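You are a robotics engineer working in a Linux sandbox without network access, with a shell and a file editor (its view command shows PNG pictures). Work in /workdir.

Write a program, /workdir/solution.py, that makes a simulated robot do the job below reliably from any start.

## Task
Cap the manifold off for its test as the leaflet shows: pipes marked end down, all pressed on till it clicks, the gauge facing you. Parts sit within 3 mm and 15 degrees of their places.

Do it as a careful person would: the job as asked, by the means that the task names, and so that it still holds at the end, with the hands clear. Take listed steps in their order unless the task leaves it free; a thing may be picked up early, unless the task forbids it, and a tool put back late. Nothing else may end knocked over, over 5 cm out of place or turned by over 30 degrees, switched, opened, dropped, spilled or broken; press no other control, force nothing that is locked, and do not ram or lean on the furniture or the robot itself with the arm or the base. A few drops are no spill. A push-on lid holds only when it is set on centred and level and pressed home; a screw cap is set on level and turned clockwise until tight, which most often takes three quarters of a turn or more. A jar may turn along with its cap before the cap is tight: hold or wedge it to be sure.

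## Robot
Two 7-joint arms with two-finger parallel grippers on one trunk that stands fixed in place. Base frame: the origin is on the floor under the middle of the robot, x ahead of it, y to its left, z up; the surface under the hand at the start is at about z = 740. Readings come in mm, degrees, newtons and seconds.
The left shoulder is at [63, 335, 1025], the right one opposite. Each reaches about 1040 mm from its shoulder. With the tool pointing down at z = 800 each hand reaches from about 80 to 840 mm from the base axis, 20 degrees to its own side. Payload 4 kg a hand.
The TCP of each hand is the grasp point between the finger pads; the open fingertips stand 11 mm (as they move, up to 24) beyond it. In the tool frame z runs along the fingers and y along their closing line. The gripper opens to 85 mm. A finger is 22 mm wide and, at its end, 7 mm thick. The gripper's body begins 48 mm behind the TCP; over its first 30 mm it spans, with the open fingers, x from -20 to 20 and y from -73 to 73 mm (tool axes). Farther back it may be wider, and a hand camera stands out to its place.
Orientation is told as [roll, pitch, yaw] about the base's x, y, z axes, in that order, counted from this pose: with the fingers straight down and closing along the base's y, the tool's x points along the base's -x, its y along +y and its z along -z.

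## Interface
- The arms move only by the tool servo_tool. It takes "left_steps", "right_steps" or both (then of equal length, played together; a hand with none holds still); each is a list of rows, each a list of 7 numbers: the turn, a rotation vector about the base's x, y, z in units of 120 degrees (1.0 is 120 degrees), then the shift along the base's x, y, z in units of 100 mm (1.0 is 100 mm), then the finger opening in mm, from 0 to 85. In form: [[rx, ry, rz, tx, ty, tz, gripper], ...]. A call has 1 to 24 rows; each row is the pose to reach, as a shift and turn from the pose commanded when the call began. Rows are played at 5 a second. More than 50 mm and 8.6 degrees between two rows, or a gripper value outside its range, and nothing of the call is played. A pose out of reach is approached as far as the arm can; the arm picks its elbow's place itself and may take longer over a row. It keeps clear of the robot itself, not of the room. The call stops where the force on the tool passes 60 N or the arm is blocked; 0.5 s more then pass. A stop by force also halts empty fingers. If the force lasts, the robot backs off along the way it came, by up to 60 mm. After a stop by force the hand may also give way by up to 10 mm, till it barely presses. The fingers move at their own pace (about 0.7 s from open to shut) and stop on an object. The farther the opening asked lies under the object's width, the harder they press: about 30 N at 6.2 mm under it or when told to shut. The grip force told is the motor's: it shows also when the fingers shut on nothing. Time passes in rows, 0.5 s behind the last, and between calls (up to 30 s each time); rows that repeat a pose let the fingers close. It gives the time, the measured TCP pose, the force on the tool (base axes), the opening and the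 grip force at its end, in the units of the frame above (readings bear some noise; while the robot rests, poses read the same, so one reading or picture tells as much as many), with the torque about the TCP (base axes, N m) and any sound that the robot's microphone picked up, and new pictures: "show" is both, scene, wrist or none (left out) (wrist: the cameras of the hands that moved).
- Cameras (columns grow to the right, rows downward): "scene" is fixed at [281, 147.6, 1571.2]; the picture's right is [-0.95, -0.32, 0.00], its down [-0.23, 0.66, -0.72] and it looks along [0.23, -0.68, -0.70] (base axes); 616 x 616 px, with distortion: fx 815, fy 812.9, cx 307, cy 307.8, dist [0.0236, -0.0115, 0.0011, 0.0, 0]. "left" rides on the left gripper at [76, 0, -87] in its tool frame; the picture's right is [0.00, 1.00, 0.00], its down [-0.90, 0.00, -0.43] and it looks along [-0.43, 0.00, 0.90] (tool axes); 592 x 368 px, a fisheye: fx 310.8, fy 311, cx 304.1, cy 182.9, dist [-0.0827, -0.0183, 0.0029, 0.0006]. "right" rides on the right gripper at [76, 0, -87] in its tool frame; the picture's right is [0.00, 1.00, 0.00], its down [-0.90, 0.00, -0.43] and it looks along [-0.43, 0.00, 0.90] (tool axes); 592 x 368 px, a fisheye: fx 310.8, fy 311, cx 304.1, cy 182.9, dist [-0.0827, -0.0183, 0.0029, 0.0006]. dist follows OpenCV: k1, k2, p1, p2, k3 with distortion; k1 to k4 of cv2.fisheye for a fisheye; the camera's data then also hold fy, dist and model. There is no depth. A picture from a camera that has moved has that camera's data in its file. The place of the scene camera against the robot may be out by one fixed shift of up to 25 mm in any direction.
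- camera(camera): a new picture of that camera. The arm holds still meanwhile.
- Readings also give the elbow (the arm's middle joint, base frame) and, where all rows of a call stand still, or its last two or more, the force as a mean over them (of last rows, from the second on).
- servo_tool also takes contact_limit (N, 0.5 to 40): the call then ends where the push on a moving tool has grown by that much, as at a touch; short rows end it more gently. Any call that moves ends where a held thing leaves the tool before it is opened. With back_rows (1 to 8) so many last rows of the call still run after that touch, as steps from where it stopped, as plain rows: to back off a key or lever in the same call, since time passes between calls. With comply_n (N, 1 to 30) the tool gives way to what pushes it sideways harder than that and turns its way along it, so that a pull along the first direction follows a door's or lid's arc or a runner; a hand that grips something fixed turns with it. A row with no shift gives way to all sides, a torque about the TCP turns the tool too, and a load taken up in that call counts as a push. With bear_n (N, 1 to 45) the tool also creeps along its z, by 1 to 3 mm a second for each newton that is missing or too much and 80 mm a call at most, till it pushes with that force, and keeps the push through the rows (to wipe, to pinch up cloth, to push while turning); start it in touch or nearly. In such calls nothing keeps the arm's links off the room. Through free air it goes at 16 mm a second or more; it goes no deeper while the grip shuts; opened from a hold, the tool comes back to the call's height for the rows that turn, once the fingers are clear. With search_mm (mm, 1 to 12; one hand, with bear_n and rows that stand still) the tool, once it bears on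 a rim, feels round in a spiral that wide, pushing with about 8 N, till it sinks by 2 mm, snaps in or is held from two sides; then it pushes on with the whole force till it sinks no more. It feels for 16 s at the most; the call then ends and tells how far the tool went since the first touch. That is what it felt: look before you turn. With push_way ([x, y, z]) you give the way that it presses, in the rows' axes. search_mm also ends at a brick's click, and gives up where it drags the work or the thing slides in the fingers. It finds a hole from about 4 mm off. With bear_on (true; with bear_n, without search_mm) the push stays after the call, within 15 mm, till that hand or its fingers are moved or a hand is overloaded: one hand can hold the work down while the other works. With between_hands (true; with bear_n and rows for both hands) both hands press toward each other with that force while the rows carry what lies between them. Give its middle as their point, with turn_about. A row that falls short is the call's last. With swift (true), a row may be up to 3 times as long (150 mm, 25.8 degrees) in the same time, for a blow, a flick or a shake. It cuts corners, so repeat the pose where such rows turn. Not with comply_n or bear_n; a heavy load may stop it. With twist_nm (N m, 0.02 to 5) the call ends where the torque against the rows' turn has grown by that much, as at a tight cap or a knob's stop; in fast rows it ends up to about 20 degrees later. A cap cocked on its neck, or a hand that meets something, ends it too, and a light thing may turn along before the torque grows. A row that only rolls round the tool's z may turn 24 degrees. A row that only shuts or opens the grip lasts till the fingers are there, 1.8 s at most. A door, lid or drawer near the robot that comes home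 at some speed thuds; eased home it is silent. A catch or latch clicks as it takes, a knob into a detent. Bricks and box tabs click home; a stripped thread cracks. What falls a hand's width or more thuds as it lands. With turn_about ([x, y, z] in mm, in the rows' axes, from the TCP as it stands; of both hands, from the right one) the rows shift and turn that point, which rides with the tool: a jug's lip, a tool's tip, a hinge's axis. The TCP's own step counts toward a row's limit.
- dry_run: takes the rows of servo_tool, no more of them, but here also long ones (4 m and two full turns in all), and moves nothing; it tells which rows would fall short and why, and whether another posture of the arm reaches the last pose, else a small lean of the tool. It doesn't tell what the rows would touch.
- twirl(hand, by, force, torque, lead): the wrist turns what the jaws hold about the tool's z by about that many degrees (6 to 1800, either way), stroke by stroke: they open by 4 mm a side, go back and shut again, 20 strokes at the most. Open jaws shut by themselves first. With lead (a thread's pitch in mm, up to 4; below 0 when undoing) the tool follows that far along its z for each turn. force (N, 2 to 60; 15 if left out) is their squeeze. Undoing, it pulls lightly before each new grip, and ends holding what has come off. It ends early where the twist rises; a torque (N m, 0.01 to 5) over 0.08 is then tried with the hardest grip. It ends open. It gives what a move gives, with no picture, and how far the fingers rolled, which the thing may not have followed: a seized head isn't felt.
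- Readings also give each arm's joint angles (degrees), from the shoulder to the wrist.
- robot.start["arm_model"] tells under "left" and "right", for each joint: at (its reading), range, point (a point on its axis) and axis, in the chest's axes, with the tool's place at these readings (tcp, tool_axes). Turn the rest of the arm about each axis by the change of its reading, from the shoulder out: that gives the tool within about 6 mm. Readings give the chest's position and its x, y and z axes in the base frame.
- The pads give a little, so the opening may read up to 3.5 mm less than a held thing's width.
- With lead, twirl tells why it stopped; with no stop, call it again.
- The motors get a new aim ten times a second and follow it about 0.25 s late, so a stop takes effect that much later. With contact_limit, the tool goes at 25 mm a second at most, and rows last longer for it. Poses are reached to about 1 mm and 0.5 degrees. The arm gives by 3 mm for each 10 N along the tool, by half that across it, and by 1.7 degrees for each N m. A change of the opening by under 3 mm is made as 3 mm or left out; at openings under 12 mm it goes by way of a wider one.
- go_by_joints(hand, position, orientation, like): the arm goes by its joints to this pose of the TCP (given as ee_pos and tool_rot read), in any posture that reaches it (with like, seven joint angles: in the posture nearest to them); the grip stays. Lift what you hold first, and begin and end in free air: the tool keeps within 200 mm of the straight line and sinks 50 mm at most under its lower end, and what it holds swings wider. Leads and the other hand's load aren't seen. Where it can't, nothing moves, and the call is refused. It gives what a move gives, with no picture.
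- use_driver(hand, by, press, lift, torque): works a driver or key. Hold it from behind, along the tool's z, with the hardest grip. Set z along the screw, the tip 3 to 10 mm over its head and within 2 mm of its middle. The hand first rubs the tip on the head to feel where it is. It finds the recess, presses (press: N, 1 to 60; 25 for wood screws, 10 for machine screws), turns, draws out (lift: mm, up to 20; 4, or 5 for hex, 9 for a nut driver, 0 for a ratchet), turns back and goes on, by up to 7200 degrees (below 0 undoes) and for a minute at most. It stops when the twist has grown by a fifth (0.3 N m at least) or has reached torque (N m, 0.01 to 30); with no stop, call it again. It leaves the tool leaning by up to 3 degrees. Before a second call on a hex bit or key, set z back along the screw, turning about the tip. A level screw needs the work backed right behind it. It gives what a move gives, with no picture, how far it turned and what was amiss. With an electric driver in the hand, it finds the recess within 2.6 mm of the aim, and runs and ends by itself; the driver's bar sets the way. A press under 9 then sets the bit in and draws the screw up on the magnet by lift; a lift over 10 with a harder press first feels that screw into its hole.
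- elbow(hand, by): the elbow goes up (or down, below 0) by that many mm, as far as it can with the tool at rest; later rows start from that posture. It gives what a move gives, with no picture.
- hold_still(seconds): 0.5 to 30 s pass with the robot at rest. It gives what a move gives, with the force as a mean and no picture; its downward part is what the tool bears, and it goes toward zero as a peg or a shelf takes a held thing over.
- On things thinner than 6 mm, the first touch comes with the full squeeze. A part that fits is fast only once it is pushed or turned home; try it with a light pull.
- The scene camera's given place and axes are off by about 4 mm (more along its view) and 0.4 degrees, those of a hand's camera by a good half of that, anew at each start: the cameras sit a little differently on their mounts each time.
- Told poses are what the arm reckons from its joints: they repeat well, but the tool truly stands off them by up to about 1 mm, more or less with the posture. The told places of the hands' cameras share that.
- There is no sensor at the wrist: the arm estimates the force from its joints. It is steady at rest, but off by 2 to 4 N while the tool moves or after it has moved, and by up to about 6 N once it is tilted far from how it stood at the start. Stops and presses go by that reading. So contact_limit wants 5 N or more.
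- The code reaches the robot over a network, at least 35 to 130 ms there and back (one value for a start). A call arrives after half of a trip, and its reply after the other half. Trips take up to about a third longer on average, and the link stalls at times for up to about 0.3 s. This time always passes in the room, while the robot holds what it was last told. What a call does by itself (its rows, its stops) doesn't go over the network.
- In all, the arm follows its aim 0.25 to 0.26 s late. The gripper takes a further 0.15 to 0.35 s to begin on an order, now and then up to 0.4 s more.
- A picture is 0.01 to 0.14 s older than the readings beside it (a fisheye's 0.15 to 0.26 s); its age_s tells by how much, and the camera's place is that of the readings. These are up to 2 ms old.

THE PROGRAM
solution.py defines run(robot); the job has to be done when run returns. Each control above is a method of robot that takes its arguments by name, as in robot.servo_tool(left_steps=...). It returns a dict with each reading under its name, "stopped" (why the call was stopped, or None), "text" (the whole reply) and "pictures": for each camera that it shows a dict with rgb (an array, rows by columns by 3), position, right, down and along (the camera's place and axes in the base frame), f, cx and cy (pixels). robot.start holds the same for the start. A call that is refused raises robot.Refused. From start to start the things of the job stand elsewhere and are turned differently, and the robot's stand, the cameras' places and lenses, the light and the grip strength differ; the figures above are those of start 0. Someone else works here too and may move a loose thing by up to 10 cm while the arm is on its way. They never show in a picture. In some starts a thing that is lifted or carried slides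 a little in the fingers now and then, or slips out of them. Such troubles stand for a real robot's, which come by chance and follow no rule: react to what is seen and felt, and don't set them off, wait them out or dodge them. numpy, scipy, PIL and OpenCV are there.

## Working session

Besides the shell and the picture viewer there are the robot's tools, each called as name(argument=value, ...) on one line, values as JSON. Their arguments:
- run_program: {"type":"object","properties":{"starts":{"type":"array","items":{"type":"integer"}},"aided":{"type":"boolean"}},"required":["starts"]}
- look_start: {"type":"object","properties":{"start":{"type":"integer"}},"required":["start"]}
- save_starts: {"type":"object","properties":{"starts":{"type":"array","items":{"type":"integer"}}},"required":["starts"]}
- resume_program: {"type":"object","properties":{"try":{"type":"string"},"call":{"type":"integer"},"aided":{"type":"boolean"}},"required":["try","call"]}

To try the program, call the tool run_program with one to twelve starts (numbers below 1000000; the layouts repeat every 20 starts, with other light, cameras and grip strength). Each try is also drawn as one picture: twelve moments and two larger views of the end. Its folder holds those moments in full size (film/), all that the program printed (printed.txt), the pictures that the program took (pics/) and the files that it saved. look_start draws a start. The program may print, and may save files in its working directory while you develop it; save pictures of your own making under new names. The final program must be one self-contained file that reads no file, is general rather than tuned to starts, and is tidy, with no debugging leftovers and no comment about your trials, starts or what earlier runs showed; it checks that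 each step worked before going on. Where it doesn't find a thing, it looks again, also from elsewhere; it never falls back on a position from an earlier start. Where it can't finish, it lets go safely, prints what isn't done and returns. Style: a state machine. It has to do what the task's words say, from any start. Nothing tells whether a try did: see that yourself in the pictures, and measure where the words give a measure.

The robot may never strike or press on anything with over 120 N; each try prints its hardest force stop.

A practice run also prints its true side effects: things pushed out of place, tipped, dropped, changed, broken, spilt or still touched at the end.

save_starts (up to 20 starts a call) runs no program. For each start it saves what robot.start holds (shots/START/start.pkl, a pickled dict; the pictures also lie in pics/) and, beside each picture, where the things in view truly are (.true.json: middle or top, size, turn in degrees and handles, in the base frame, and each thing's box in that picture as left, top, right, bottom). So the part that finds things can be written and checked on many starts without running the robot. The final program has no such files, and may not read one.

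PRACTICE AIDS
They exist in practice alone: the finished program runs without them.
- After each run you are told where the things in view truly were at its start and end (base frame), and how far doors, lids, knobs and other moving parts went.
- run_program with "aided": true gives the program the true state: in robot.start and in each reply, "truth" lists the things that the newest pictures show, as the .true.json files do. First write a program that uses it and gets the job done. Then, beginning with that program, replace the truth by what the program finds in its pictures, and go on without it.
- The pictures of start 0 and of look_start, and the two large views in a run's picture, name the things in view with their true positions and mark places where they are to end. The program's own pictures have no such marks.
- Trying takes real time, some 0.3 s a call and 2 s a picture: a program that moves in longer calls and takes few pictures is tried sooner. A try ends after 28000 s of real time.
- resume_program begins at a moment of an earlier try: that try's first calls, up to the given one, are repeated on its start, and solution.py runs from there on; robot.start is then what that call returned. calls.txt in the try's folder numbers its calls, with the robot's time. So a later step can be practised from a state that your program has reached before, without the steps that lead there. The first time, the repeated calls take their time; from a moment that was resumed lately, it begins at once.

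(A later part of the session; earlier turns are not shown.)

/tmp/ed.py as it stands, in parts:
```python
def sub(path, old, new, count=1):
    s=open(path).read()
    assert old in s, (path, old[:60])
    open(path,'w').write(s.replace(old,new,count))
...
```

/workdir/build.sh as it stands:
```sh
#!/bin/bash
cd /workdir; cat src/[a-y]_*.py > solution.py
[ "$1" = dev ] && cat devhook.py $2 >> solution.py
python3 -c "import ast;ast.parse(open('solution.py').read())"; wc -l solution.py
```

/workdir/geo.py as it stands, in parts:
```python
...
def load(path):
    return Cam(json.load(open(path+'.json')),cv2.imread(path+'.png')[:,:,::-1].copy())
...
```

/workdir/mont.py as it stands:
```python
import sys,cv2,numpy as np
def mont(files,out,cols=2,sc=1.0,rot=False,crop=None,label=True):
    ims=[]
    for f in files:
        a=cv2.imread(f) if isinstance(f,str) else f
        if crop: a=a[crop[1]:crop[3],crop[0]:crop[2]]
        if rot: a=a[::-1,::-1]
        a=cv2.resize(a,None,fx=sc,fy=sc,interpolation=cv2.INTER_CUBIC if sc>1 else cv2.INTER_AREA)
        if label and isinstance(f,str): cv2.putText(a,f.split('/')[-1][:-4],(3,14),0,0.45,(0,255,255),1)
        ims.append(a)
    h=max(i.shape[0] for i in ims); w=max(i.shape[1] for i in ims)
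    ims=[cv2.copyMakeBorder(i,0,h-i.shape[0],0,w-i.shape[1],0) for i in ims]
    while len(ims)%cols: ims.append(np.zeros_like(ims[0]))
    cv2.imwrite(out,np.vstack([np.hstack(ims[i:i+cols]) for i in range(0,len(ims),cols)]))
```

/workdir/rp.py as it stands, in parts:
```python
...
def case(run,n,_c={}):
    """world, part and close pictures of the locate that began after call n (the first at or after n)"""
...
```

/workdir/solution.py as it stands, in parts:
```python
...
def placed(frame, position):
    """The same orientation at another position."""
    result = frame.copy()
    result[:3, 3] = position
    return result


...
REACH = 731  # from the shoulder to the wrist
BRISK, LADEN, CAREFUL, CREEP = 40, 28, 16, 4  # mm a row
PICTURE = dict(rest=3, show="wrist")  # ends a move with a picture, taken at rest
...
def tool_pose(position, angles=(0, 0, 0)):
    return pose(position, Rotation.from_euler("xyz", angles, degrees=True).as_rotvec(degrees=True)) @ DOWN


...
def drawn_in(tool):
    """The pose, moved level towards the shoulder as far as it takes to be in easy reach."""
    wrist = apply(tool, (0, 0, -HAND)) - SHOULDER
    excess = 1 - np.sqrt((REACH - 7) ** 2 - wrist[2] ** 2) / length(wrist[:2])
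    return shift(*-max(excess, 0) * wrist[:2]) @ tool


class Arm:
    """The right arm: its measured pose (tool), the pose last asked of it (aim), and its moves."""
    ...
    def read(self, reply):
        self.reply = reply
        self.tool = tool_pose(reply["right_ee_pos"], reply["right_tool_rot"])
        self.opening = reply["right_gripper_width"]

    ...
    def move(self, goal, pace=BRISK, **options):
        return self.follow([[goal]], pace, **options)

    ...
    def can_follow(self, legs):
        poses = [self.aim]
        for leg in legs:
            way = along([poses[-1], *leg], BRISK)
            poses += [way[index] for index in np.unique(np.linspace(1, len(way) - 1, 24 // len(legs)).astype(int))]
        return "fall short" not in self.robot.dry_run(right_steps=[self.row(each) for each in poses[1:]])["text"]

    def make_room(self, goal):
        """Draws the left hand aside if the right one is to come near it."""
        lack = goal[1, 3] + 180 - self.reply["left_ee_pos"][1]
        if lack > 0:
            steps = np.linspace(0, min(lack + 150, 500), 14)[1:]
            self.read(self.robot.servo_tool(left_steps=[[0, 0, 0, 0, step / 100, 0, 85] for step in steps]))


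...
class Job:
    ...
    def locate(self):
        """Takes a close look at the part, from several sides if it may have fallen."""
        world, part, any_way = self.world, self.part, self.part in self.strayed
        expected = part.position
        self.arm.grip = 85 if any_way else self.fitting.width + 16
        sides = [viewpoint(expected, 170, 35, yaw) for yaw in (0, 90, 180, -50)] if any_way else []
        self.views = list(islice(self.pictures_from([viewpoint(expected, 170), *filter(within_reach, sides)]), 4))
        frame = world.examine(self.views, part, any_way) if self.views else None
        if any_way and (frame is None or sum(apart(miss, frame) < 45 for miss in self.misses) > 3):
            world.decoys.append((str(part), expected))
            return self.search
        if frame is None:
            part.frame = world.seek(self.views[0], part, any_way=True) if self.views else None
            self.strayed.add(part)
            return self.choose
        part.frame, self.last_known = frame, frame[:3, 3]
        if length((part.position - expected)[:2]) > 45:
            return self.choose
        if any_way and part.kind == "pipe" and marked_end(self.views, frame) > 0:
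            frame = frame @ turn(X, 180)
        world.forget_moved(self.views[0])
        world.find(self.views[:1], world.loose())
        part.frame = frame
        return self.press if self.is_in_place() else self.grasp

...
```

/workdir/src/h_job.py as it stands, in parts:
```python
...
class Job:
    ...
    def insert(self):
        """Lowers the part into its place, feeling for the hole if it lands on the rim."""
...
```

```bash
cd /workdir; cat src/e_world.py; cat devhook.py; cat drophook.py; cat ed.py
```

```text
# ---------------------------------------------------------------------------------- world

BENCH = 740
HOLE_FLOOR = 6  # how far above the bench a part stands in the rack or the block
GOOD, POOR = 0.55, 0.3  # agreement between a body and its pictures
ROUND = ("pipe", "liner", "stop end")


def ranked(fits):
    """Pairs of a pose and its score, the best first."""
    return sorted(fits, key=lambda fit: -fit[1])


def best(fits):
    return ranked(fits)[0][0]


class World:
    """What is known of the bench and the things on it."""

    def __init__(self):
        self.bench = BENCH
        self.manifold, self.rack, self.block = Body("manifold"), Body("rack"), Body("block")
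        self.parts = [Body("gauge")]
        self.parts += [Body(kind, colour) for kind in ("handle", "pipe") for colour in OUTLET_COLOURS]
        self.parts += [Body(kind) for kind in ("liner", "stop end") for _ in OUTLETS]
        self.seated = []
        self.decoys = []  # (name, position) where something merely looked like a part

    def others(self, body=None):
        bodies = [self.manifold, self.rack, self.block, *self.parts]
        return [other for other in bodies if other is not body and other.frame is not None]

    def loose(self):
        return [part for part in self.parts if part not in self.seated]

    def support(self, point, body=None):
        """The height of whatever is there to stand on at this point."""
        height = self.bench
        for other in self.others(body):
            local = apply(inverse(other.frame), point)
            for solid in other.solids:
                if solid.flat and (np.abs(local - solid.centre) < solid.half)[:2].all():
                    height = max(height, other.position[2] + 2 * solid.half[2])
        return height

    def resting(self, body, frame):
        """The same pose, raised or lowered till the body rests there."""
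        level = self.support(frame[:3, 3], body)
        if lean(frame) < 10 and body.kind in ("pipe", "liner", "gauge"):
            level = min(level, self.bench + HOLE_FLOOR)
        return shift(z=level - body.bottom(frame)) @ frame

    def window(self, picture, body, frame, pixel=0.3, margin=10):
        floor = self.support(frame[:3, 3], body) if lean(frame) < 10 else -np.inf
        return Window(picture, body, frame, self.others(body), pixel, margin, floor)

    def agreement(self, pictures, body, frame):
        return agreement([self.window(picture, body, frame, 0.5, 6) for picture in pictures], frame)

    def guesses(self, picture, body, ray, any_way):
        """For each way of resting, the pose near this ray that the picture favours; the best first."""
        def on_ray(frame):
            frame = self.resting(body, placed(frame, picture.point_at(ray, self.bench + 10)))
            return self.resting(body, placed(frame, picture.point_at(ray, frame[2, 3])))

        pixel = np.clip(body.radius / 40, 0.7, 3)
        window = self.window(picture, body, on_ray(np.eye(4)), pixel, body.radius + 10)
        fits = [ranked(window.slide(on_ray(frame)) for frame in headings)[0]
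                for headings in rests_of(body.kind)[:None if any_way else 1]]
        return [self.resting(body, frame) for frame, _ in ranked(fits)]

    def sightings(self, picture, body, any_way=False):
        """The poses in which the picture seems to show this body, each with its quality."""
        for _, ray in picture.patches(body, self.others(body), self.bench + 10):
            frame = self.guesses(picture, body, ray, any_way)[0]
            window = self.window(picture, body, frame, np.clip(body.radius / 60, 0.5, 2), 8)
            frame, _ = refine([window], frame, ON_BENCH)
            if self.plausible(picture, body, frame[:3, 3], any_way):
                yield frame, agreement([window], frame).quality

    def seek(self, picture, body, any_way=False, least=GOOD):
        """The pose where the picture shows this body best, or None."""
        return best([(None, least), *self.sightings(picture, body, any_way)])

    def plausible(self, picture, body, point, anywhere):
        """Whether the body can be at this point; unless it has strayed, it is with the rest of the kit."""
        if any(name == str(body) and length((point - decoy)[:2]) < 20 for name, decoy in self.decoys):
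            return False
        if body is self.manifold:
            return True
        if not picture.overlooks(point) or self.ground(point) > self.bench + 60:
            return False
        if body.kind in ("pipe", "liner"):
            return anywhere or self.support(point) > self.bench + HOLE_FLOOR
        return anywhere or length(point - self.manifold.position) < 330

    def forget_moved(self, picture):
        for part in self.loose():
            if part.frame is not None and picture.overlooks(part.position):
                found = self.agreement([picture], part, part.frame)
                if found.seen > 0.7 and found.match < POOR:
                    part.frame = None

    def find(self, pictures, bodies):
        """Finds those of the bodies that are missing.

        Brass, wood and yellow look alike, so what fits all the pictures best is settled first.
        """
        def merit(body, frame):
            views = [picture for picture in pictures if picture.overlooks(frame[:3, 3])]
            found = self.agreement(views, body, frame)
            return found.quality * found.seen if found.quality > GOOD else 0

        missing = {str(body): body for body in bodies if body.frame is None}
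        found = [(body, frame) for body, picture in product(missing.values(), pictures)
                 for frame, quality in self.sightings(picture, body) if quality > POOR]
        for sample, frame in sorted(found, key=lambda each: -merit(*each)):
            body = next((body for body in bodies if body.frame is None and str(body) == str(sample)), None)
            if body and merit(body, frame):
                body.frame = frame
                if body.kind == "gauge" and self.block.frame is None:
                    self.add_block(pictures, body)

    def add_block(self, pictures, gauge):
        """The gauge starts out in a block."""
        views = [picture for picture in pictures if picture.overlooks(gauge.position)]
        gauge.frame, _ = self.fit(views, gauge, shift(z=HOLE_FLOOR) @ gauge.frame, ON_BENCH)
        self.block.frame = placed(self.manifold.frame, (*gauge.position[:2], self.bench))

    def fit(self, pictures, body, frame, ways):
        """The pose near this one that explains the pictures best, and its score."""
        return refine([self.window(picture, body, frame) for picture in pictures], frame, ways)

    def examine(self, pictures, body, any_way):
        """The body's pose from close pictures, the first from above; None if it is not there."""
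        ray = body.position - pictures[0].eye
        fits = [self.fit(pictures, body, guess, ON_BENCH) for guess in self.guesses(pictures[0], body, ray, any_way)]
        for start in [best(fits), body.frame, *self.lodgings(pictures, body)] if any_way else []:
            frame, _ = self.fit(pictures, body, start, ANY_WAY)
            frame, score = self.fit(pictures, body, frame, ANY_WAY)
            if self.is_borne(body, frame):
                fits.append((frame, score - 0.1 * abs(score)))
        for frame, _ in ranked(fits):
            found = self.agreement(pictures, body, frame)
            if found.is_credible if any_way else found.quality > GOOD:
                return shift(*frame[:3, 3]) if body.kind in ROUND and lean(frame) < 1 else frame
        return None

    def gaps(self, points, without, limit):
        return np.minimum(self.clearances(points, without, limit), points[:, 2] - self.bench)

    def is_borne(self, body, frame):
        """Whether the body, in this pose, lies on something."""
        points = apply(frame, np.vstack([body.corners * (1, 1, share) for share in np.linspace(0, 1, 6)]))
        return self.gaps(points, body, 10).min() < 4 and body.bottom(frame) > self.bench - 4

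    def lodgings(self, pictures, body):
        """Likely poses of a part that may have come to rest on anything, any way up."""
        span = np.arange(-90, 91, 4)
        points = np.array(list(product(span, span, range(4, 160, 4)))) + (*body.position[:2], self.bench)
        gaps = self.gaps(points, body, body.radius)
        points = points[(gaps > 0) & (gaps < body.radius)]
        evidence = sum(picture.evidence(body, self.others(body), self.bench + 20, points) for picture in pictures)
        fits = []
        for _ in range(4):
            peak = points[evidence.argmax()]
            near = np.linalg.norm(points - peak, axis=1) < body.radius
            evidence[near] = 0
            fits += self.best_attitudes(pictures, body, peak, points[near])
        return [frame for frame, _ in ranked(fits)[:4]]

    def best_attitudes(self, pictures, body, middle, points):
        """Rough fits of the body, at any of the points round a middle."""
        pixel = body.radius / 30
        windows = [self.window(picture, body, shift(*middle), pixel, 2 * body.radius) for picture in pictures]
        found = []
        for attitude in attitudes_of(body.kind):
            scores = sum(window.scores_at(placed(attitude, middle), points) for window in windows)
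            found.append((placed(attitude, points[scores.argmax()]), scores.max()))
        return [refine(windows, frame, ANY_WAY) for frame, _ in ranked(found)[:5]]

    def ground(self, points):
        """The height of the bench under each point, with the leaflet that leans behind the manifold."""
        x, y, _ = apply(inverse(self.manifold.frame), points).T
        return self.bench + np.where(y > -300, np.clip(1.7 * (x - 112), 0, 265), 0) + 500 * (y < -540)

    def clearances(self, points, without, limit=10):
        """The distance of each point from the things on the bench, up to a limit."""
        return np.min([body.distances(points, limit) for body in self.others(without)], axis=0)

    def headroom(self, clouds):
        """For each cloud of points, how far it must rise to pass well over everything."""
        corners = [apply(body.frame, solid.corners) for body in self.others() for solid in body.solids]
        low, high = np.array([(each.min(0) - 12, each.max(0) + 12) for each in corners]).transpose(1, 0, 2)
        rises = []
        for points in clouds:
            over = ((points[:, None, :2] > low[:, :2]) & (points[:, None, :2] < high[:, :2])).all(2)
            unknown = np.linalg.norm((points - self.manifold.position)[:, :2], axis=1) > 380
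            level = np.maximum(np.where(over, high[:, 2], 0).max(1), self.ground(points) + np.where(unknown, 110, 35))
            rises.append((level + 6 - points[:, 2]).max())
        return np.array(rises)




# ===== development hooks (not part of the final program)
import pickle as _pickle, time as _time, traceback as _tb
def plog(*a):
    with open('log.txt', 'a') as f: print(*a, file=f)
_KNOWN = ('time_s','left_','right_ee','right_tool','right_ft','right_mean','right_wrist','right_grip','right_joint','right_elbow','right joints','chest','left joints','stopped in')
_T0, _LIMIT, _CALLS = _time.time(), 3600, 2200
class _Spy:
    def __init__(s, robot): s.r = robot; s.start = robot.start; s.Refused = robot.Refused; s.n = 0; s.worlds = {}; s.all = [robot.start]; s.truth = robot.start.get('truth')
    def __getattr__(s, name):
        def call(**kw):
            if _time.time() - _T0 > _LIMIT or s.n > _CALLS: raise KeyboardInterrupt('guard')
            try: r = getattr(s.r, name)(**kw)
            except s.r.Refused as e:
                plog('   REFUSED', name, e); s.all.append(str(e)); raise
            s.n += 1; s.all.append({k: v for k, v in r.items() if k != 'arm_model'})
            rows = kw.get('right_steps') or kw.get('left_steps') or []
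            opt = ' '.join(f'{k}={v}' for k, v in kw.items() if 'steps' not in k)
            if name == 'dry_run':
                if 'fall short' in r['text']: plog('   ', s.n, 'dry', r['text'][:150])
                return r
            if r.get('truth') is not None: s.truth = r['truth']
            extra = [l for l in r['text'].split('\n') if not l.startswith(_KNOWN)]
            plog('   ', s.n, len(rows), opt, r['right_ee_pos'], r['right_tool_rot'], 'F', np.round(r['right_ft_force']).tolist(), 'w', r['right_gripper_width'], 't', r['time_s'], (r['stopped'] or '')[:70], ' | '.join(extra)[:200])
            return r
        return call
def _r(v, n=1): return np.round(np.asarray(v, float), n).tolist()
def _wrap(name):
    f = getattr(Job, name)
    def g(self):
        t = _time.process_time()
        plog(name.upper(), self.part or '')
        if name == 'locate' and self.part in self.strayed: self.robot.worlds[self.robot.n] = ([(b.kind, b.colour, None if b.frame is None else b.frame.copy()) for b in [self.world.manifold, self.world.rack, self.world.block, *self.world.parts]], self.world.parts.index(self.part))
        out = f(self)
        part = self.part
        if name == 'calibrate': plog('  manifold', _r(self.world.manifold.position, 2), _r(heading(self.world.manifold.frame[:3, 0]), 2), 'mount', _r(self.mount[:3, 3]), _r(turn_between(np.eye(4), self.mount), 2))
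        if name == 'survey': plog('  ', [(str(b), None if b.frame is None else _r(b.position, 0)) for b in self.world.parts])
        if name in ('locate', 'press', 'give_up') and part is not None and part in self.strayed:
            tr = [(x['centre'], x.get('yaw'), x.get('tilt')) for x in self.robot.truth or [] if 'centre' in x and part.kind in x['name'] and (part.colour or '') in x['name']]
            kn = [o.position for o in self.world.others(part) if o.kind == part.kind]
            plog('  TRUTH', [t for t in tr if not any(length(t[0] - k) < 6 for k in kn)])
        if name in ('locate', 'search') and part.frame is not None: plog('  at', _r(part.position), 'lean', _r(lean(part.frame)), 'hd', _r(heading(part.frame[:3, 0])), '->', out.__name__)
        if name in ('grasp', 'carry', 'right') and self.held:
            plog('  in hand', _r(self.held.in_hand[:3, 3]))
            tr = [apply(inverse(self.arm.tool), x.get('centre') or x.get('middle')) for x in self.robot.truth or [] if part.kind in x['name']]
            if tr: plog('  true   ', _r(min(tr, key=length)))
        if name == 'press': plog('  done' if out == self.tick_off else '  not done', self.arm.clicks, self.clicks_due)
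        if _time.process_time() - t > 2: plog('  cpu', _r(_time.process_time() - t))
        return out
    g.__name__ = name
    setattr(Job, name, g)
for _n in 'find_manifold calibrate survey search locate grasp right put_down carry insert press back_off give_up finish'.split(): _wrap(_n)
_agreement = World.agreement
def _agr(self, pictures, body, frame):
    a = _agreement(self, pictures, body, frame)
    import sys
    caller = sys._getframe(1).f_code.co_name
    if caller in ('grasp', 'check', 'examine'): plog('  agree', caller, _r([a.seen, a.match, a.spill], 2), _r(frame[:3, 3]))
    return a
World.agreement = _agr
def run(robot):
    spy = _Spy(robot)
    try: Job(spy).run()
    except BaseException: plog(_tb.format_exc()); print(_tb.format_exc()[-600:])
    _pickle.dump(spy.all, open('replies.pkl', 'wb')); _pickle.dump(spy.worlds, open('worlds.pkl', 'wb'))

# ===== drop test (development only)
_carry, _give_up, _dropped, _rng = Job.carry, Job.give_up, [], {}
_KINDS = ('handle', 'pipe', 'liner', 'stop end', 'gauge')
def _drop_carry(self):
    arm, step = self.arm, self.steps[0]
    rng = _rng.setdefault(0, np.random.default_rng(int(self.robot.start['pictures']['right']['rgb'].sum())))
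    if any(step is s for s in _dropped) or self.part.kind not in _KINDS: return _carry(self)
    _dropped.append(step)
    above = 20 if self.part.kind in HEAVY else 12
    poses = [arm.aim]
    for leg in self.way_to(shift(z=self.fitting.depth + above) @ self.home @ inverse(self.held.in_hand)): poses += along([poses[-1], *leg], LADEN)[1:]
    n = len(poses); k = int(rng.integers(2, n + 5)); poses = poses[1:] + poses[-1:] * 12
    first = max(k - 12, 0)
    if first: arm.servo(poses[:first])
    rows = [arm.row(p) for p in poses[first:k + 2]]
    for r in rows[max(k - 2 - first, 0):]: r[6] = self.held.width + 6
    plog('DROP', self.part, 'row', k, 'of', n, _r(poses[k][:3, 3], 0))
    arm.read(self.robot.servo_tool(right_steps=rows)); arm.aim = arm.tool
    arm.set_grip(0)
    self.mishaps -= 1
    if abs(arm.opening - self.held.width) < 3.5: plog('  (still held)')
    raise Slipped()
_drop_carry.__name__ = 'carry'
Job.carry = _drop_carry
def _skip(self):
    if not self.surveyed or not self.steps: return _give_up(self)
    plog('FAILED', self.part, _r(self.last_known, 0))
    if self.held: self.put_down()
    step = self.steps.pop(0)
    if 'pipe' in step.name: self.steps = [s for s in self.steps if s.place != step.place]
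    if self.part in self.world.parts and self.part.frame is not None: self.world.seated.append(self.part)
    self.part, self.mishaps, self.misses = None, 0, []
    return self.choose
_skip.__name__ = 'give_up'
Job.give_up = _skip
MOST_TRIES = 8
_search = Job.search
def _short_search(self):
    out = _search(self)
    return self.give_up if self.part.frame is None else out
_short_search.__name__ = 'search'
Job.search = _short_search
def sub(path, old, new, count=1):
    s=open(path).read()
    assert old in s, (path, old[:60])
    open(path,'w').write(s.replace(old,new,count))
def between(path, start, end, new):
    s=open(path).read(); a=s.index(start); b=s.index(end,a) if end else len(s)
    open(path,'w').write(s[:a]+new+s[b:])
A,B,C,D,E_,F,G,H=[f'/workdir/src/{n}.py' for n in 'a_geometry b_solids c_models d_vision e_world f_arm g_plan h_job'.split()]
```

```bash
cd /workdir; cp -r src /tmp/src_019; ls runs | tail -30; cat seg.sh; grep -n "FAILED" runs/019_*/log.txt; sed -n 690,705p runs/019_start107/calls.txt
```

```text
016_start14
016_start3
016_start5
016_start8
017_start15
017_start17
017_start18
017_start19
017_start22
017_start23
017_start26
017_start28
017_start31
017_start34
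018_start20
018_start21
018_start24
018_start25
018_start27
018_start29
018_start30
018_start32
018_start33
018_start35
019_start102
019_start106
019_start107
019_start109
019_start112
019_start116
#!/bin/bash
# seg.sh run from to : log lines between call numbers
awk -v a=$2 -v b=$3 '{ if ($1 ~ /^[0-9]+$/) n=$1; if (n>=a && n<=b) print }' runs/$1/log.txt | sed 's/^ *//; s/stopped in row \([0-9]*\) (right hand)/STOP\1/; s/, /,/g; s/the force on the tool changed by as muc/touch/; s/\.0\b//g' | cut -c1-${4:-170}
runs/019_start102/log.txt:971:FAILED liner [605.0, -489.0, 796.0]
runs/019_start102/log.txt:1183:FAILED stop end [623.0, -571.0, 759.0]
runs/019_start102/log.txt:1273:FAILED stop end [745.0, -786.0, 753.0]
runs/019_start106/log.txt:882:FAILED liner [693.0, -629.0, 744.0]
runs/019_start106/log.txt:1044:FAILED liner [679.0, -511.0, 746.0]
runs/019_start106/log.txt:1098:FAILED liner [629.0, -366.0, 747.0]
runs/019_start106/log.txt:1176:FAILED stop end [612.0, -564.0, 760.0]
runs/019_start106/log.txt:1349:FAILED stop end [700.0, -471.0, 754.0]
runs/019_start106/log.txt:1495:FAILED gauge [718.0, -521.0, 753.0]
runs/019_start107/log.txt:787:FAILED yellow pipe [650.0, -388.0, 772.0]
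runs/019_start107/log.txt:859:FAILED red pipe [755.0, -469.0, 749.0]
runs/019_start107/log.txt:928:FAILED liner [558.0, -334.0, 759.0]
runs/019_start107/log.txt:997:FAILED liner [610.0, -335.0, 759.0]
runs/019_start109/log.txt:1157:FAILED liner [723.0, 244.0, 757.0]
runs/019_start109/log.txt:1620:FAILED liner [632.0, -543.0, 770.0]
runs/019_start109/log.txt:1712:FAILED liner [701.0, -444.0, 747.0]
runs/019_start112/log.txt:499:FAILED red pipe [570.0, -362.0, 748.0]
runs/019_start112/log.txt:553:FAILED liner [640.0, -628.0, 753.0]
runs/019_start112/log.txt:669:FAILED liner [731.0, -417.0, 744.0]
runs/019_start112/log.txt:789:FAILED stop end [707.0, -746.0, 753.0]
runs/019_start116/log.txt:715:FAILED yellow pipe [696.0, -482.0, 748.0]
runs/019_start116/log.txt:1317:FAILED gauge [458.0, -575.0, 752.0]
690 1395.9 s servo_tool
691 1396.2 s dry_run
692 1398.5 s servo_tool
693 1398.8 s dry_run
694 1402.8 s servo_tool
695 1403.2 s dry_run
696 1406.3 s dry_run
697 1410.3 s servo_tool
698 1410.6 s dry_run
699 1412.8 s servo_tool
700 1413.2 s dry_run
701 1417.2 s servo_tool
702 1417.6 s dry_run
703 1420.8 s dry_run
704 1421.1 s dry_run
705 1421.5 s dry_run
```

```bash
cd /workdir; python3 - <<'E'
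import pickle,numpy as np
R=pickle.load(open('runs/019_start107/replies.pkl','rb'))
prev=False
for i,r in enumerate(R):
    if isinstance(r,dict) and 'right_joint angles' in r:
        j=r['right_joint angles']; f=abs(j[2])>80
        if f!=prev: print(i,j,r['right_ee_pos'],r['right_tool_rot'])
        prev=f
print(R[700].keys())
E
```

```text
594 [70.8, 9.3, 99.2, 130.2, -11.4, 51.8, -144.3] [299.8, -404.2, 934.3] [-0.2, 0.1, 0.1]
596 [-12.1, 43.1, 56.7, 81.0, -36.1, 74.8, -109.1] [448.4, -684.6, 934.2] [-0.3, 0.0, 0.2]
598 [106.3, 4.6, 97.5, 130.1, -5.8, 51.1, -172.4] [299.8, -260.5, 934.4] [0.0, 0.4, 12.7]
654 [83.5, -29.3, 72.6, 133.1, 32.9, 60.8, -120.7] [282.8, -387.8, 934.4] [-0.2, 0.4, 90.0]
656 [97.9, -53.2, 102.4, 86.7, 52.4, 81.9, -87.6] [431.5, -668.0, 934.5] [-0.2, 0.3, 90.1]
dict_keys(['stopped', 'text', 'every row is in reach', 'truth', 'pictures'])
```

```bash
cd /workdir; python3 - <<'E'
from ed import *
sub(F,'''BRISK, LADEN''','''PARK, PARK_POSTURE = [400, -500, 1060], [0, 15, 30, 90, -8, 76, -143]  # a place high in free air, and its joints
BRISK, LADEN''')
sub(F,'''    def make_room(self, goal):''','''    def untwist(self):
        """Near the trunk the shoulder can turn over, which spoils the reach. This brings it back."""
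        if abs(self.reply["right_joint angles"][2]) > 80:
            self.move(drawn_in(placed(self.aim, (*self.aim[:2, 3], PARK[2]))))
            self.read(self.robot.go_by_joints(hand="right", position=PARK, orientation=[0, 0, 0], like=PARK_POSTURE))
            self.aim = self.tool

    def make_room(self, goal):''')
sub(H,'''        expected = part.position
        self.arm.grip = 85 if any_way''','''        expected = part.position
        self.arm.untwist()
        self.arm.grip = 85 if any_way''')
E
./build.sh
cat >> solution.py <<'E'
def run(robot):
    arm = Arm(robot)
    print(arm.reply["right_joint angles"], arm.reply["right_ee_pos"], arm.reply["right_tool_rot"])
    arm.untwist()
    print(arm.reply["text"])
    print(arm.can_follow([[tool_pose((633,-488,950))]]), arm.can_follow([[tool_pose((633,-488,950),(0,0,180))]]))
    arm.move(tool_pose((600,-488,980)))
    print(arm.reply["right_joint angles"], arm.reply["right_ee_pos"], arm.reply["right_tool_rot"])
E
ls runs/019_start107
```

```text
1589 solution.py
calls.txt
film
film.png
log.txt
pics
printed.txt
replies.pkl
solution.py
worlds.pkl
```

resume_program(try="019_start107", call=699)

```text
start 107: the program ran to its end; ended at 1425 s after 5 calls; force stops 0; side effects: none; picture: runs/020_start107/film.png
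truly, at the start (base frame, mm): white pipe liner middle [507.0, -334.0, 757.0], turned 90.0 degrees; white pipe liner middle [559.0, -334.0, 757.0], turned 90.0 degrees; white pipe liner middle [611.0, -334.0, 757.0], turned 90.0 degrees; white pipe liner middle [663.0, -334.0, 757.0], turned 90.0 degrees; red valve handle middle [419.0, -703.0, 750.0], turned -136.0 degrees; red pipe tail middle [559.0, -286.0, 789.0], turned 90.0 degrees; push-fit stop end middle [487.0, -406.0, 754.0], turned 127.0 degrees; yellow valve handle middle [435.0, -559.0, 750.0], turned -71.0 degrees; yellow pipe tail middle [663.0, -286.0, 789.0], turned 90.0 degrees; push-fit stop end middle [435.0, -471.0, 754.0], turned 85.0 degrees; green valve handle middle [571.0, -829.0, 750.0], turned -107.0 degrees; green pipe tail middle [507.0, -286.0, 789.0], turned 90.0 degrees; push-fit stop end middle [490.0, -509.0, 754.0], turned 70.0 degrees; blue valve handle middle [492.0, -646.0, 750.0], turned -72.0 degrees; blue pipe tail middle [611.0, -286.0, 789.0], turned 90.0 degrees; push-fit stop end middle [493.0, -563.0, 754.0], turned 72.0 degrees
truly, at the end (base frame, mm): white pipe liner middle [507.0, -334.0, 757.0], turned 90.0 degrees; white pipe liner middle [559.0, -334.0, 757.0], turned 90.0 degrees; white pipe liner middle [611.0, -334.0, 757.0], turned 90.0 degrees; white pipe liner middle [663.0, -334.0, 757.0], turned 100.0 degrees; red valve handle middle [583.0, -488.0, 812.0], turned -90.0 degrees; red pipe tail middle [756.0, -468.0, 748.0], turned -34.0 degrees; push-fit stop end middle [487.0, -406.0, 754.0], turned 127.0 degrees; yellow valve handle middle [583.0, -543.0, 812.0], turned -90.0 degrees; yellow pipe tail middle [985.0, -274.0, 748.0], turned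 -2.0 degrees; push-fit stop end middle [435.0, -471.0, 754.0], turned 85.0 degrees; green valve handle middle [583.0, -598.0, 812.0], turned -91.0 degrees; green pipe tail middle [633.0, -598.0, 839.0], turned -60.0 degrees; push-fit stop end middle [490.0, -509.0, 754.0], turned 70.0 degrees; blue valve handle middle [583.0, -653.0, 812.0], turned -90.0 degrees; blue pipe tail middle [633.0, -653.0, 839.0], turned 118.0 degrees; push-fit stop end middle [493.0, -563.0, 754.0], turned 70.0 degrees
[158.7, -61.0, 157.9, 46.4, 20.5, 75.4, -175.5] [711.4, -469.9, 843.8] [-0.5, 0.1, -0.3]
time_s: 1422.6
left_ee_pos: [374.8, 355.8, 1108.2]
left_tool_rot: [-0.1, 0.0, 0.0]
left_ft_force: [1.1, -1.2, -0.1]
left_wrist_torque: [0.31, 0.06, 0.01]
left_gripper_width: 85.2
left_gripper_force: 0.1
left_joint angles: [-69.7, 32.7, -106.1, 93.2, 31.3, 95.9, 144.4]
left_elbow: [124.8, 543.0, 1382.0]
right_ee_pos: [400.3, -500.4, 1060.2]
right_tool_rot: [-0.1, -0.1, 0.2]
right_ft_force: [-2.8, 0.2, 1.0]
right_wrist_torque: [0.01, -0.33, 0.14]
right_gripper_width: 85.2
right_gripper_force: 0.1
right_joint angles: [1.3, 10.6, 34.2, 93.7, -6.0, 77.4, -146.1]
right_elbow: [140.9, -335.0, 1438.1]
chest position: [0.1, -0.1, 1024.9]
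chest axes: [[1.0, 0.0, 0.0], [0.0, 1.0, 0.0], [0.0, 0.0, 1.0]]
True True
[-2.3, 39.2, 28.5, 65.6, -17.8, 79.6, -151.8] [600.2, -488.0, 979.5] [0.1, 0.3, -0.3]
```

```bash
cd /workdir; ./build.sh dev; grep -n "DROP gauge" runs/019_*/log.txt; awk '/DROP gauge/{p=1} p' runs/019_start116/log.txt | grep -v "dry" | sed 's/^ *//; s/stopped in row \([0-9]*\) (right hand)/STOP\1/; s/, /,/g; s/the force on the tool changed by as muc/touch/; s/\.0\b//g' | cut -c1-150 | head -90
```

```text
1655 solution.py
runs/019_start102/log.txt:1286:DROP gauge row 16 of 17 [583.0, -432.0, 895.0]
runs/019_start106/log.txt:1362:DROP gauge row 10 of 17 [583.0, -540.0, 905.0]
runs/019_start107/log.txt:1061:DROP gauge row 9 of 17 [582.0, -567.0, 905.0]
runs/019_start112/log.txt:828:DROP gauge row 16 of 17 [583.0, -432.0, 895.0]
runs/019_start116/log.txt:1235:DROP gauge row 14 of 17 [582.0, -432.0, 901.0]
DROP gauge row 14 of 17 [582,-432,901]
908 14  [581.7,-432.3,894] [-0.2,-0.2,-0.1] F [0,-1,-0] w 55.6 t 1790.6  
909 2  [582,-432.4,894.4] [-0.1,-0.2,-0.1] F [0,-1,-0] w 0 t 1792.3  
BACK_OFF gauge
911 2  [581.2,-432.2,919.8] [-0.1,-0.2,-0.1] F [2,-1,0] w 0 t 1793.4  
PRESS gauge
912 2  [581.4,-432.2,919.6] [-0.1,-0.2,-0.1] F [2,-1,-0] w 0 t 1794.4  
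913 3  [583.6,-432.4,941.8] [-0.1,-0.1,0.4] F [0,-0,0] w 0 t 1795.6  
914 12 contact_limit=8 [583.1,-432.6,896] [-0.1,0,0.4] F [-0,0,-0] w 0 t 1798.6  
915 4  [583.5,-432,945.7] [-0.1,-0.1,0.4] F [1,-0,1] w 0 t 1800  
TRUTH []
not done 10 11
SEARCH gauge
at [582,-432.4,770.4] lean 0 hd 0 -> locate
LOCATE gauge
917 7 show=wrist [633.4,-432.6,918] [-0.1,-0.1,0.4] F [1,-0,-0] w 85.3 t 1803.1  
919 9 show=wrist [539,-432.4,854] [-0.1,-0.1,0.4] F [1,-0,-0] w 85.3 t 1805.7  
921 17 show=wrist [582.1,-475.3,917.7] [0.2,0.2,90.2] F [1,-1,1] w 85.3 t 1809.9  
923 17 show=wrist [624.8,-432.5,917.7] [0,0.2,-179.9] F [-0,-1,-0] w 85.3 t 1814.3  
agree examine [0.72,0.93,0.21] [548.3,-387.6,752.4]
agree examine [0.7,0.29,0.4] [550,-386.6,760.4]
agree examine [0.42,0.48,0.32] [551.8,-427.1,782.4]
agree examine [0.58,0.42,0.35] [550.8,-401.6,766.4]
agree examine [0.61,0.94,0] [616.3,-406.9,758.4]
TRUTH []
at [616.3,-406.9,758.4] lean 90 hd -14 -> grasp
cpu 13.2
GRASP gauge
RIGHT gauge
925 22  [633.1,-411.9,814.1] [0,0,31.4] F [0,1,-1] w 61.3 t 1833  
926 5  [632.2,-411.1,795.7] [0,0,31.4] F [1,0,1] w 61.3 t 1834.6  
927 6 contact_limit=8 [632.5,-411.4,771.5] [0,0,31.4] F [0,-1,-0] w 61.3 t 1836.4  
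928 2  [632.5,-411.2,772.3] [0,0,31.4] F [0,-1,0] w 0 t 1838.2  
929 2  [632.5,-411.2,772.3] [0,0,31.4] F [0,-1,0] w 61.3 t 1840  
930 3  [632.9,-411.3,814.6] [0,-0.1,31.4] F [-0,-1,0] w 61.3 t 1841.2  
LOCATE gauge
932 10 show=wrist [668.2,-406.9,878.2] [0.1,0,0.3] F [-0,-1,1] w 85.3 t 1843.9  
934 8 show=wrist [573.4,-407.3,847.4] [0.1,0,0.3] F [0,-1,0] w 85.3 t 1846.3  
936 17 show=wrist [616.1,-449.8,859.1] [0,0,90.2] F [0,-0,1] w 85.3 t 1850.5  
938 17 show=wrist [659,-406.9,878] [0.1,0,-180] F [1,-2,1] w 85.3 t 1854.8  
agree examine [0.37,0.93,0.14] [533.8,-366.6,757.6]
TRUTH []
at [533.8,-366.6,757.6] lean 88 hd -10.7 -> choose
cpu 14
LOCATE gauge
940 19  [601.7,-375.4,854.8] [0.2,0,39.2] F [0,-0,0] w 85.3 t 1872.9  
941 9 show=wrist [585.7,-366.8,847.4] [0.1,0,0.3] F [1,-0,0] w 85.3 t 1875.3  
943 8 show=wrist [490.8,-366.8,841.8] [0.1,0,0.3] F [0,-1,-1] w 85.3 t 1877.7  
945 17 show=wrist [533.7,-409.3,847.4] [0,0.4,90.1] F [0,-0,1] w 85.3 t 1881.9  
947 17 show=wrist [576.2,-366.9,847.4] [0.1,0.1,-180] F [0,-1,0] w 85.3 t 1886.4  
agree examine [0.65,0.89,0.18] [528.6,-366.9,752.4]
TRUTH []
at [528.6,-366.9,752.4] lean 90 hd 98.5 -> grasp
cpu 12.5
GRASP gauge
RIGHT gauge
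LOCATE gauge
949 19  [579.9,-366.9,847.2] [0.1,-0.1,39.4] F [1,-1,0] w 85.3 t 1903.2  
950 9 show=wrist [580.4,-367.2,847.6] [-0.1,-0.1,0.1] F [1,-1,-0] w 85.3 t 1905.6  
952 8 show=wrist [485.4,-367.1,836.1] [-0.1,-0.1,0.1] F [0,0,1] w 85.3 t 1908  
954 17 show=wrist [528.4,-409.7,847.2] [0,0,90.2] F [1,-0,2] w 85.3 t 1912.2  
956 17 show=wrist [571.3,-367.7,847.2] [0.2,0.1,179.9] F [0,-2,0] w 85.3 t 1916.4  
agree examine [0.69,0.94,0.2] [515.8,-386.1,769.6]
TRUTH []
at [515.8,-386.1,769.6] lean 121.7 hd -2.3 -> grasp
cpu 12.8
GRASP gauge
RIGHT gauge
958 19  [539.8,-384.6,857.2] [3,-2.5,43.8] F [1,-1,0] w 61.3 t 1934.2  
959 6  [530.6,-390.3,823.2] [5.4,0,6] F [1,-0,-1] w 61.3 t 1936  
960 4  [530.6,-390.1,823.2] [5.4,0,6.1] F [0,-0,-1] w 61.3 t 1937.4  
961 4  [530.6,-390.1,823.2] [5.4,0,6.1] F [1,-0,-0] w 61.3 t 1938.9  
962 12 contact_limit=8 [529.8,-386.2,776.9] [5.4,0,6.1] F [0,-0,-0] w 61.3 t 1941.8  
963 2  [530.1,-385.8,777] [5.4,0,6.1] F [0,-0,0] w 49.1 t 1943.9  
964 1  [529.3,-387.4,788.9] [5.4,0,6] F [1,-1,-1] w 49.1 t 1944.7  
in hand [14.2,0,7.4]
PUT_DOWN gauge
967 17  [461.2,-567.4,778.8] [0.2,-31.7,59.9] F [1,-0,-2] w 49.1 t 1949.5  
968 4 contact_limit=6 [461.7,-567.6,765.7] [0.2,-31.7,59.9] F [0,1,-0] w 49.1 t 1950.9  
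969 2  [461.7,-567.6,765.7] [0.2,-31.7,59.9] F [0,1,-0] w 61.3 t 1952.3  
970 4  [447,-591.9,810.7] [0.2,-31.7,59.9] F [1,1,-1] w 61.3 t 1953.8  
FAILED gauge [458,-575,752]
FINISH 
971 8  [446.8,-591.1,1041.3] [0.2,-31.6,59.9] F [2,0,-0] w 85.3 t 1956.6  
```

```bash
cd /workdir; cat rp.py vt.py drops.py; python3 drops.py 018 all; python3 drops.py 017 all | head -20
```

```text
from vt import *
import re
class Replay:
    """pictures of a dev run by call number"""
    def __init__(s,run):
        s.all=[r for r in pickle.load(open(f'/workdir/runs/{run}/replies.pkl','rb')) if not isinstance(r,str)]
        s.log=open(f'/workdir/runs/{run}/log.txt').read().split('\n')
        s.bal=colour_balance(s.all[0]['pictures']['right']['rgb'])
        l=[x for x in s.log if x.startswith('  manifold')][-1]; v=[float(x) for x in re.findall(r'-?\d+\.\d+',l)]
        s.manifold=pose(v[:3],Z*v[3]); s.mount=pose(v[4:7],v[7:10])
        s.shots=[]; st=None
        for x in s.log:
            m=re.match(r'([A-Z_]+) (.*)',x)
            if m: st=m.groups()
            m=re.match(r'\s+(\d+) \d+ show=wrist',x)
            if m: s.shots.append((int(m.group(1)),*st))
    def pic(s,n): return pic(s.all[n],s.bal,s.mount)
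    def tool(s,n): return toolpose(s.all[n])
    def world(s):
        W=World(); W.manifold.frame=s.manifold; W.bench=s.manifold[2,3]; W.rack.frame=shift(585,-310,W.bench); return W
def body(name):
    for k in FITTINGS:
        if name.endswith(k): return Body(k,name[:-len(k)].strip() or None)
def case(run,n,_c={}):
    """world, part and close pictures of the locate that began after call n (the first at or after n)"""
    if run not in _c: _c.clear(); _c[run]=(Replay(run),pickle.load(open(f'/workdir/runs/{run}/worlds.pkl','rb')))
    R,Ws=_c[run]; keys=sorted(Ws); k=[x for x in keys if x>=n][0]; nxt=([x for x in keys if x>k]+[1e9])[0]
    bodies,i=Ws[k]; W=R.world()
    for b,(_,_,f) in zip([W.manifold,W.rack,W.block,*W.parts],bodies): b.frame=None if f is None else f.copy()
    ns=[m for m,s,p in R.shots if s=='LOCATE' and k<m<=nxt][:4]
    tr=[t for m in ns for t in R.all[m].get('truth') or [] if 'centre' in t and W.parts[i].kind in t['name'] and (W.parts[i].colour or '') in t['name']]
    return W,W.parts[i],[R.pic(m) for m in ns],list({tuple(t['centre']):(t['centre'],t['yaw'],t['tilt']) for t in tr}.values())
def crops(W,part,P,frame,margin=22,size=230,gains=False):
    out=[]
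    for p in P:
        w=W.window(p,part,frame,0.3,margin); out.append(cv2.resize(showwin(w,frame),(size,size)))
    return np.hstack(out+[np.zeros((size,size,3),np.uint8)]*(4-len(out)))
import glob,pickle,sys,time
exec(''.join(open(f).read() for f in sorted(glob.glob('/workdir/src/[a-y]_*.py'))))
from mont import mont
R0=np.diag([-1.,1,-1])
def toolpose(r):
    T=np.eye(4); T[:3,:3]=Rotation.from_euler('xyz',r['right_tool_rot'],degrees=True).as_matrix()@R0; T[:3,3]=r['right_ee_pos']; return T
def views(s,run='011'): return pickle.load(open(f'/workdir/runs/{run}_start{s}/views.pkl','rb'))
def pic(r,bal,mount=np.eye(4)): return Picture(r['pictures']['right'],toolpose(r),r['right_gripper_width'],bal,mount)
def overlay(p,bodies,sc=2,col=(255,0,255),usable=False):
    a=np.clip(p.rgb,0,255).astype(np.uint8)[:,:,::-1].copy()
    if usable: a[p.usable==0]=a[p.usable==0]//2+np.array([0,60,0],np.uint8)
    a=cv2.resize(a,None,fx=sc,fy=sc,interpolation=cv2.INTER_CUBIC)
    for b in bodies:
        for s in b.solids:
            c=apply(b.frame,s.corners)
            if s.axis is None:
                for i in range(8):
                    for j in range(i):
                        if bin(i^j).count('1')==1:
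                            uv=(p.project(np.linspace(c[i],c[j],12))+.5)*sc-.5
                            cv2.polylines(a,[(uv*16).astype(np.int32)],False,col,1,cv2.LINE_AA,4)
            else:
                uv=(p.project(c)+.5)*sc-.5
                cv2.polylines(a,[cv2.convexHull((uv*16).astype(np.int32))],True,col,1,cv2.LINE_AA,4)
    return a
def showwin(w,frame,sc=1):
    a=np.clip(w.sample(w.picture.rgb),0,255).astype(np.uint8)[:,:,::-1].copy()
    c=w.draw(frame); e=(c!=np.roll(c,1,0))|(c!=np.roll(c,1,1))
    a=a.copy(); a[w.visible<.5]//=2; a[e]=(255,0,255)
    return cv2.resize(a,None,fx=sc,fy=sc,interpolation=cv2.INTER_NEAREST)
import json
CAMT=np.eye(4); CAMT[:3,:3]=Rotation.from_matrix(np.array([[0,1,0],[-.902,0,-.431],[-.431,0,.902]]).T).as_matrix(); CAMT[:3,3]=(76,0,-87)
def filepic(path,opening=85,bal=None,mount=np.eye(4)):
    d=json.load(open(path+'.json')); d['rgb']=cv2.imread(path+'.png')[:,:,::-1].copy()
    if bal is None: bal=colour_balance(cv2.imread(path.rsplit('/',1)[0]+'/000_right.png')[:,:,::-1])
    C=np.eye(4); C[:3,:3]=np.array([d['right'],d['down'],d['along']]).T; C[:3,3]=d['position']
    p=Picture(d,C@inverse(CAMT),opening,bal,mount); p.tool=C@inverse(CAMT); return p
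import re,sys,glob
AB=dict(LOCATE='l',GRASP='g',CARRY='c',INSERT='i',PRESS='p',SEARCH='S',RIGHT='R',PUT_DOWN='D',BACK_OFF='B',NUDGE='N',GIVE_UP='G')
tot={}
for d in sorted(glob.glob(f'runs/{sys.argv[1]}_start*'),key=lambda d:int(d.split('start')[1])):
    cur=None;n=0;out=[]
    for l in open(d+'/log.txt'):
        m=re.match(r'\s+(\d+) \d+',l)
        if m: n=int(m.group(1))
        m=re.match(r'DROP (.*) row (\d+) of (\d+)',l)
        if m: cur=dict(n=n,name=m[1],k=int(m[2])-int(m[3]),s='',t=None,ok=True,est=None); out.append(cur); continue
        if not cur: continue
        m=re.match(r'([A-Z_]+) (.*)',l)
        if m and m[1] in AB and not cur.get('end'): cur['s']+=AB[m[1]]
        if l.startswith('  TRUTH') and cur['t'] is None and not cur.get('end') and len(l)>12: cur['t']=re.sub(r'\.0\b| ','',l[8:].strip())[1:-1]
        if l.startswith('FAILED') and not cur.get('end'): cur['ok']=False; cur['end']=True
        if l.startswith('  done'): cur['end']=True
    print(d[5:])
    for c in out:
        k=c['name'].split()[-1]; tot.setdefault(k,[0,0]); tot[k][0]+=c['ok']; tot[k][1]+=1
        if not c['ok'] or len(sys.argv)>2: print('  ',c['n'],'ok  ' if c['ok'] else 'FAIL',c['name'],c['k'],(c['t'] or '')[:60],c['s'][1:50])
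print(tot)
018_start20
018_start21
018_start24
018_start25
018_start27
018_start29
018_start30
018_start32
018_start33
018_start35
{}
017_start15
017_start17
017_start18
017_start19
017_start22
017_start23
017_start26
017_start28
017_start31
017_start34
{}
```

```bash
cd /workdir; cat > /tmp/g1.py <<'E'
import sys; sys.path.insert(0,'/workdir')
from rp import *
rows=[]
for n in (916,931,948):
    W,part,P,tr=case('019_start116',n-2)
    rows.append(np.hstack([cv2.resize(np.clip(p.rgb,0,255).astype(np.uint8)[:,100:500,::-1],(400,368)) for p in P]))
cv2.imwrite('/workdir/v/g1.png',np.vstack(rows))
E
python3 /tmp/g1.py
```

```text
(no output)
```

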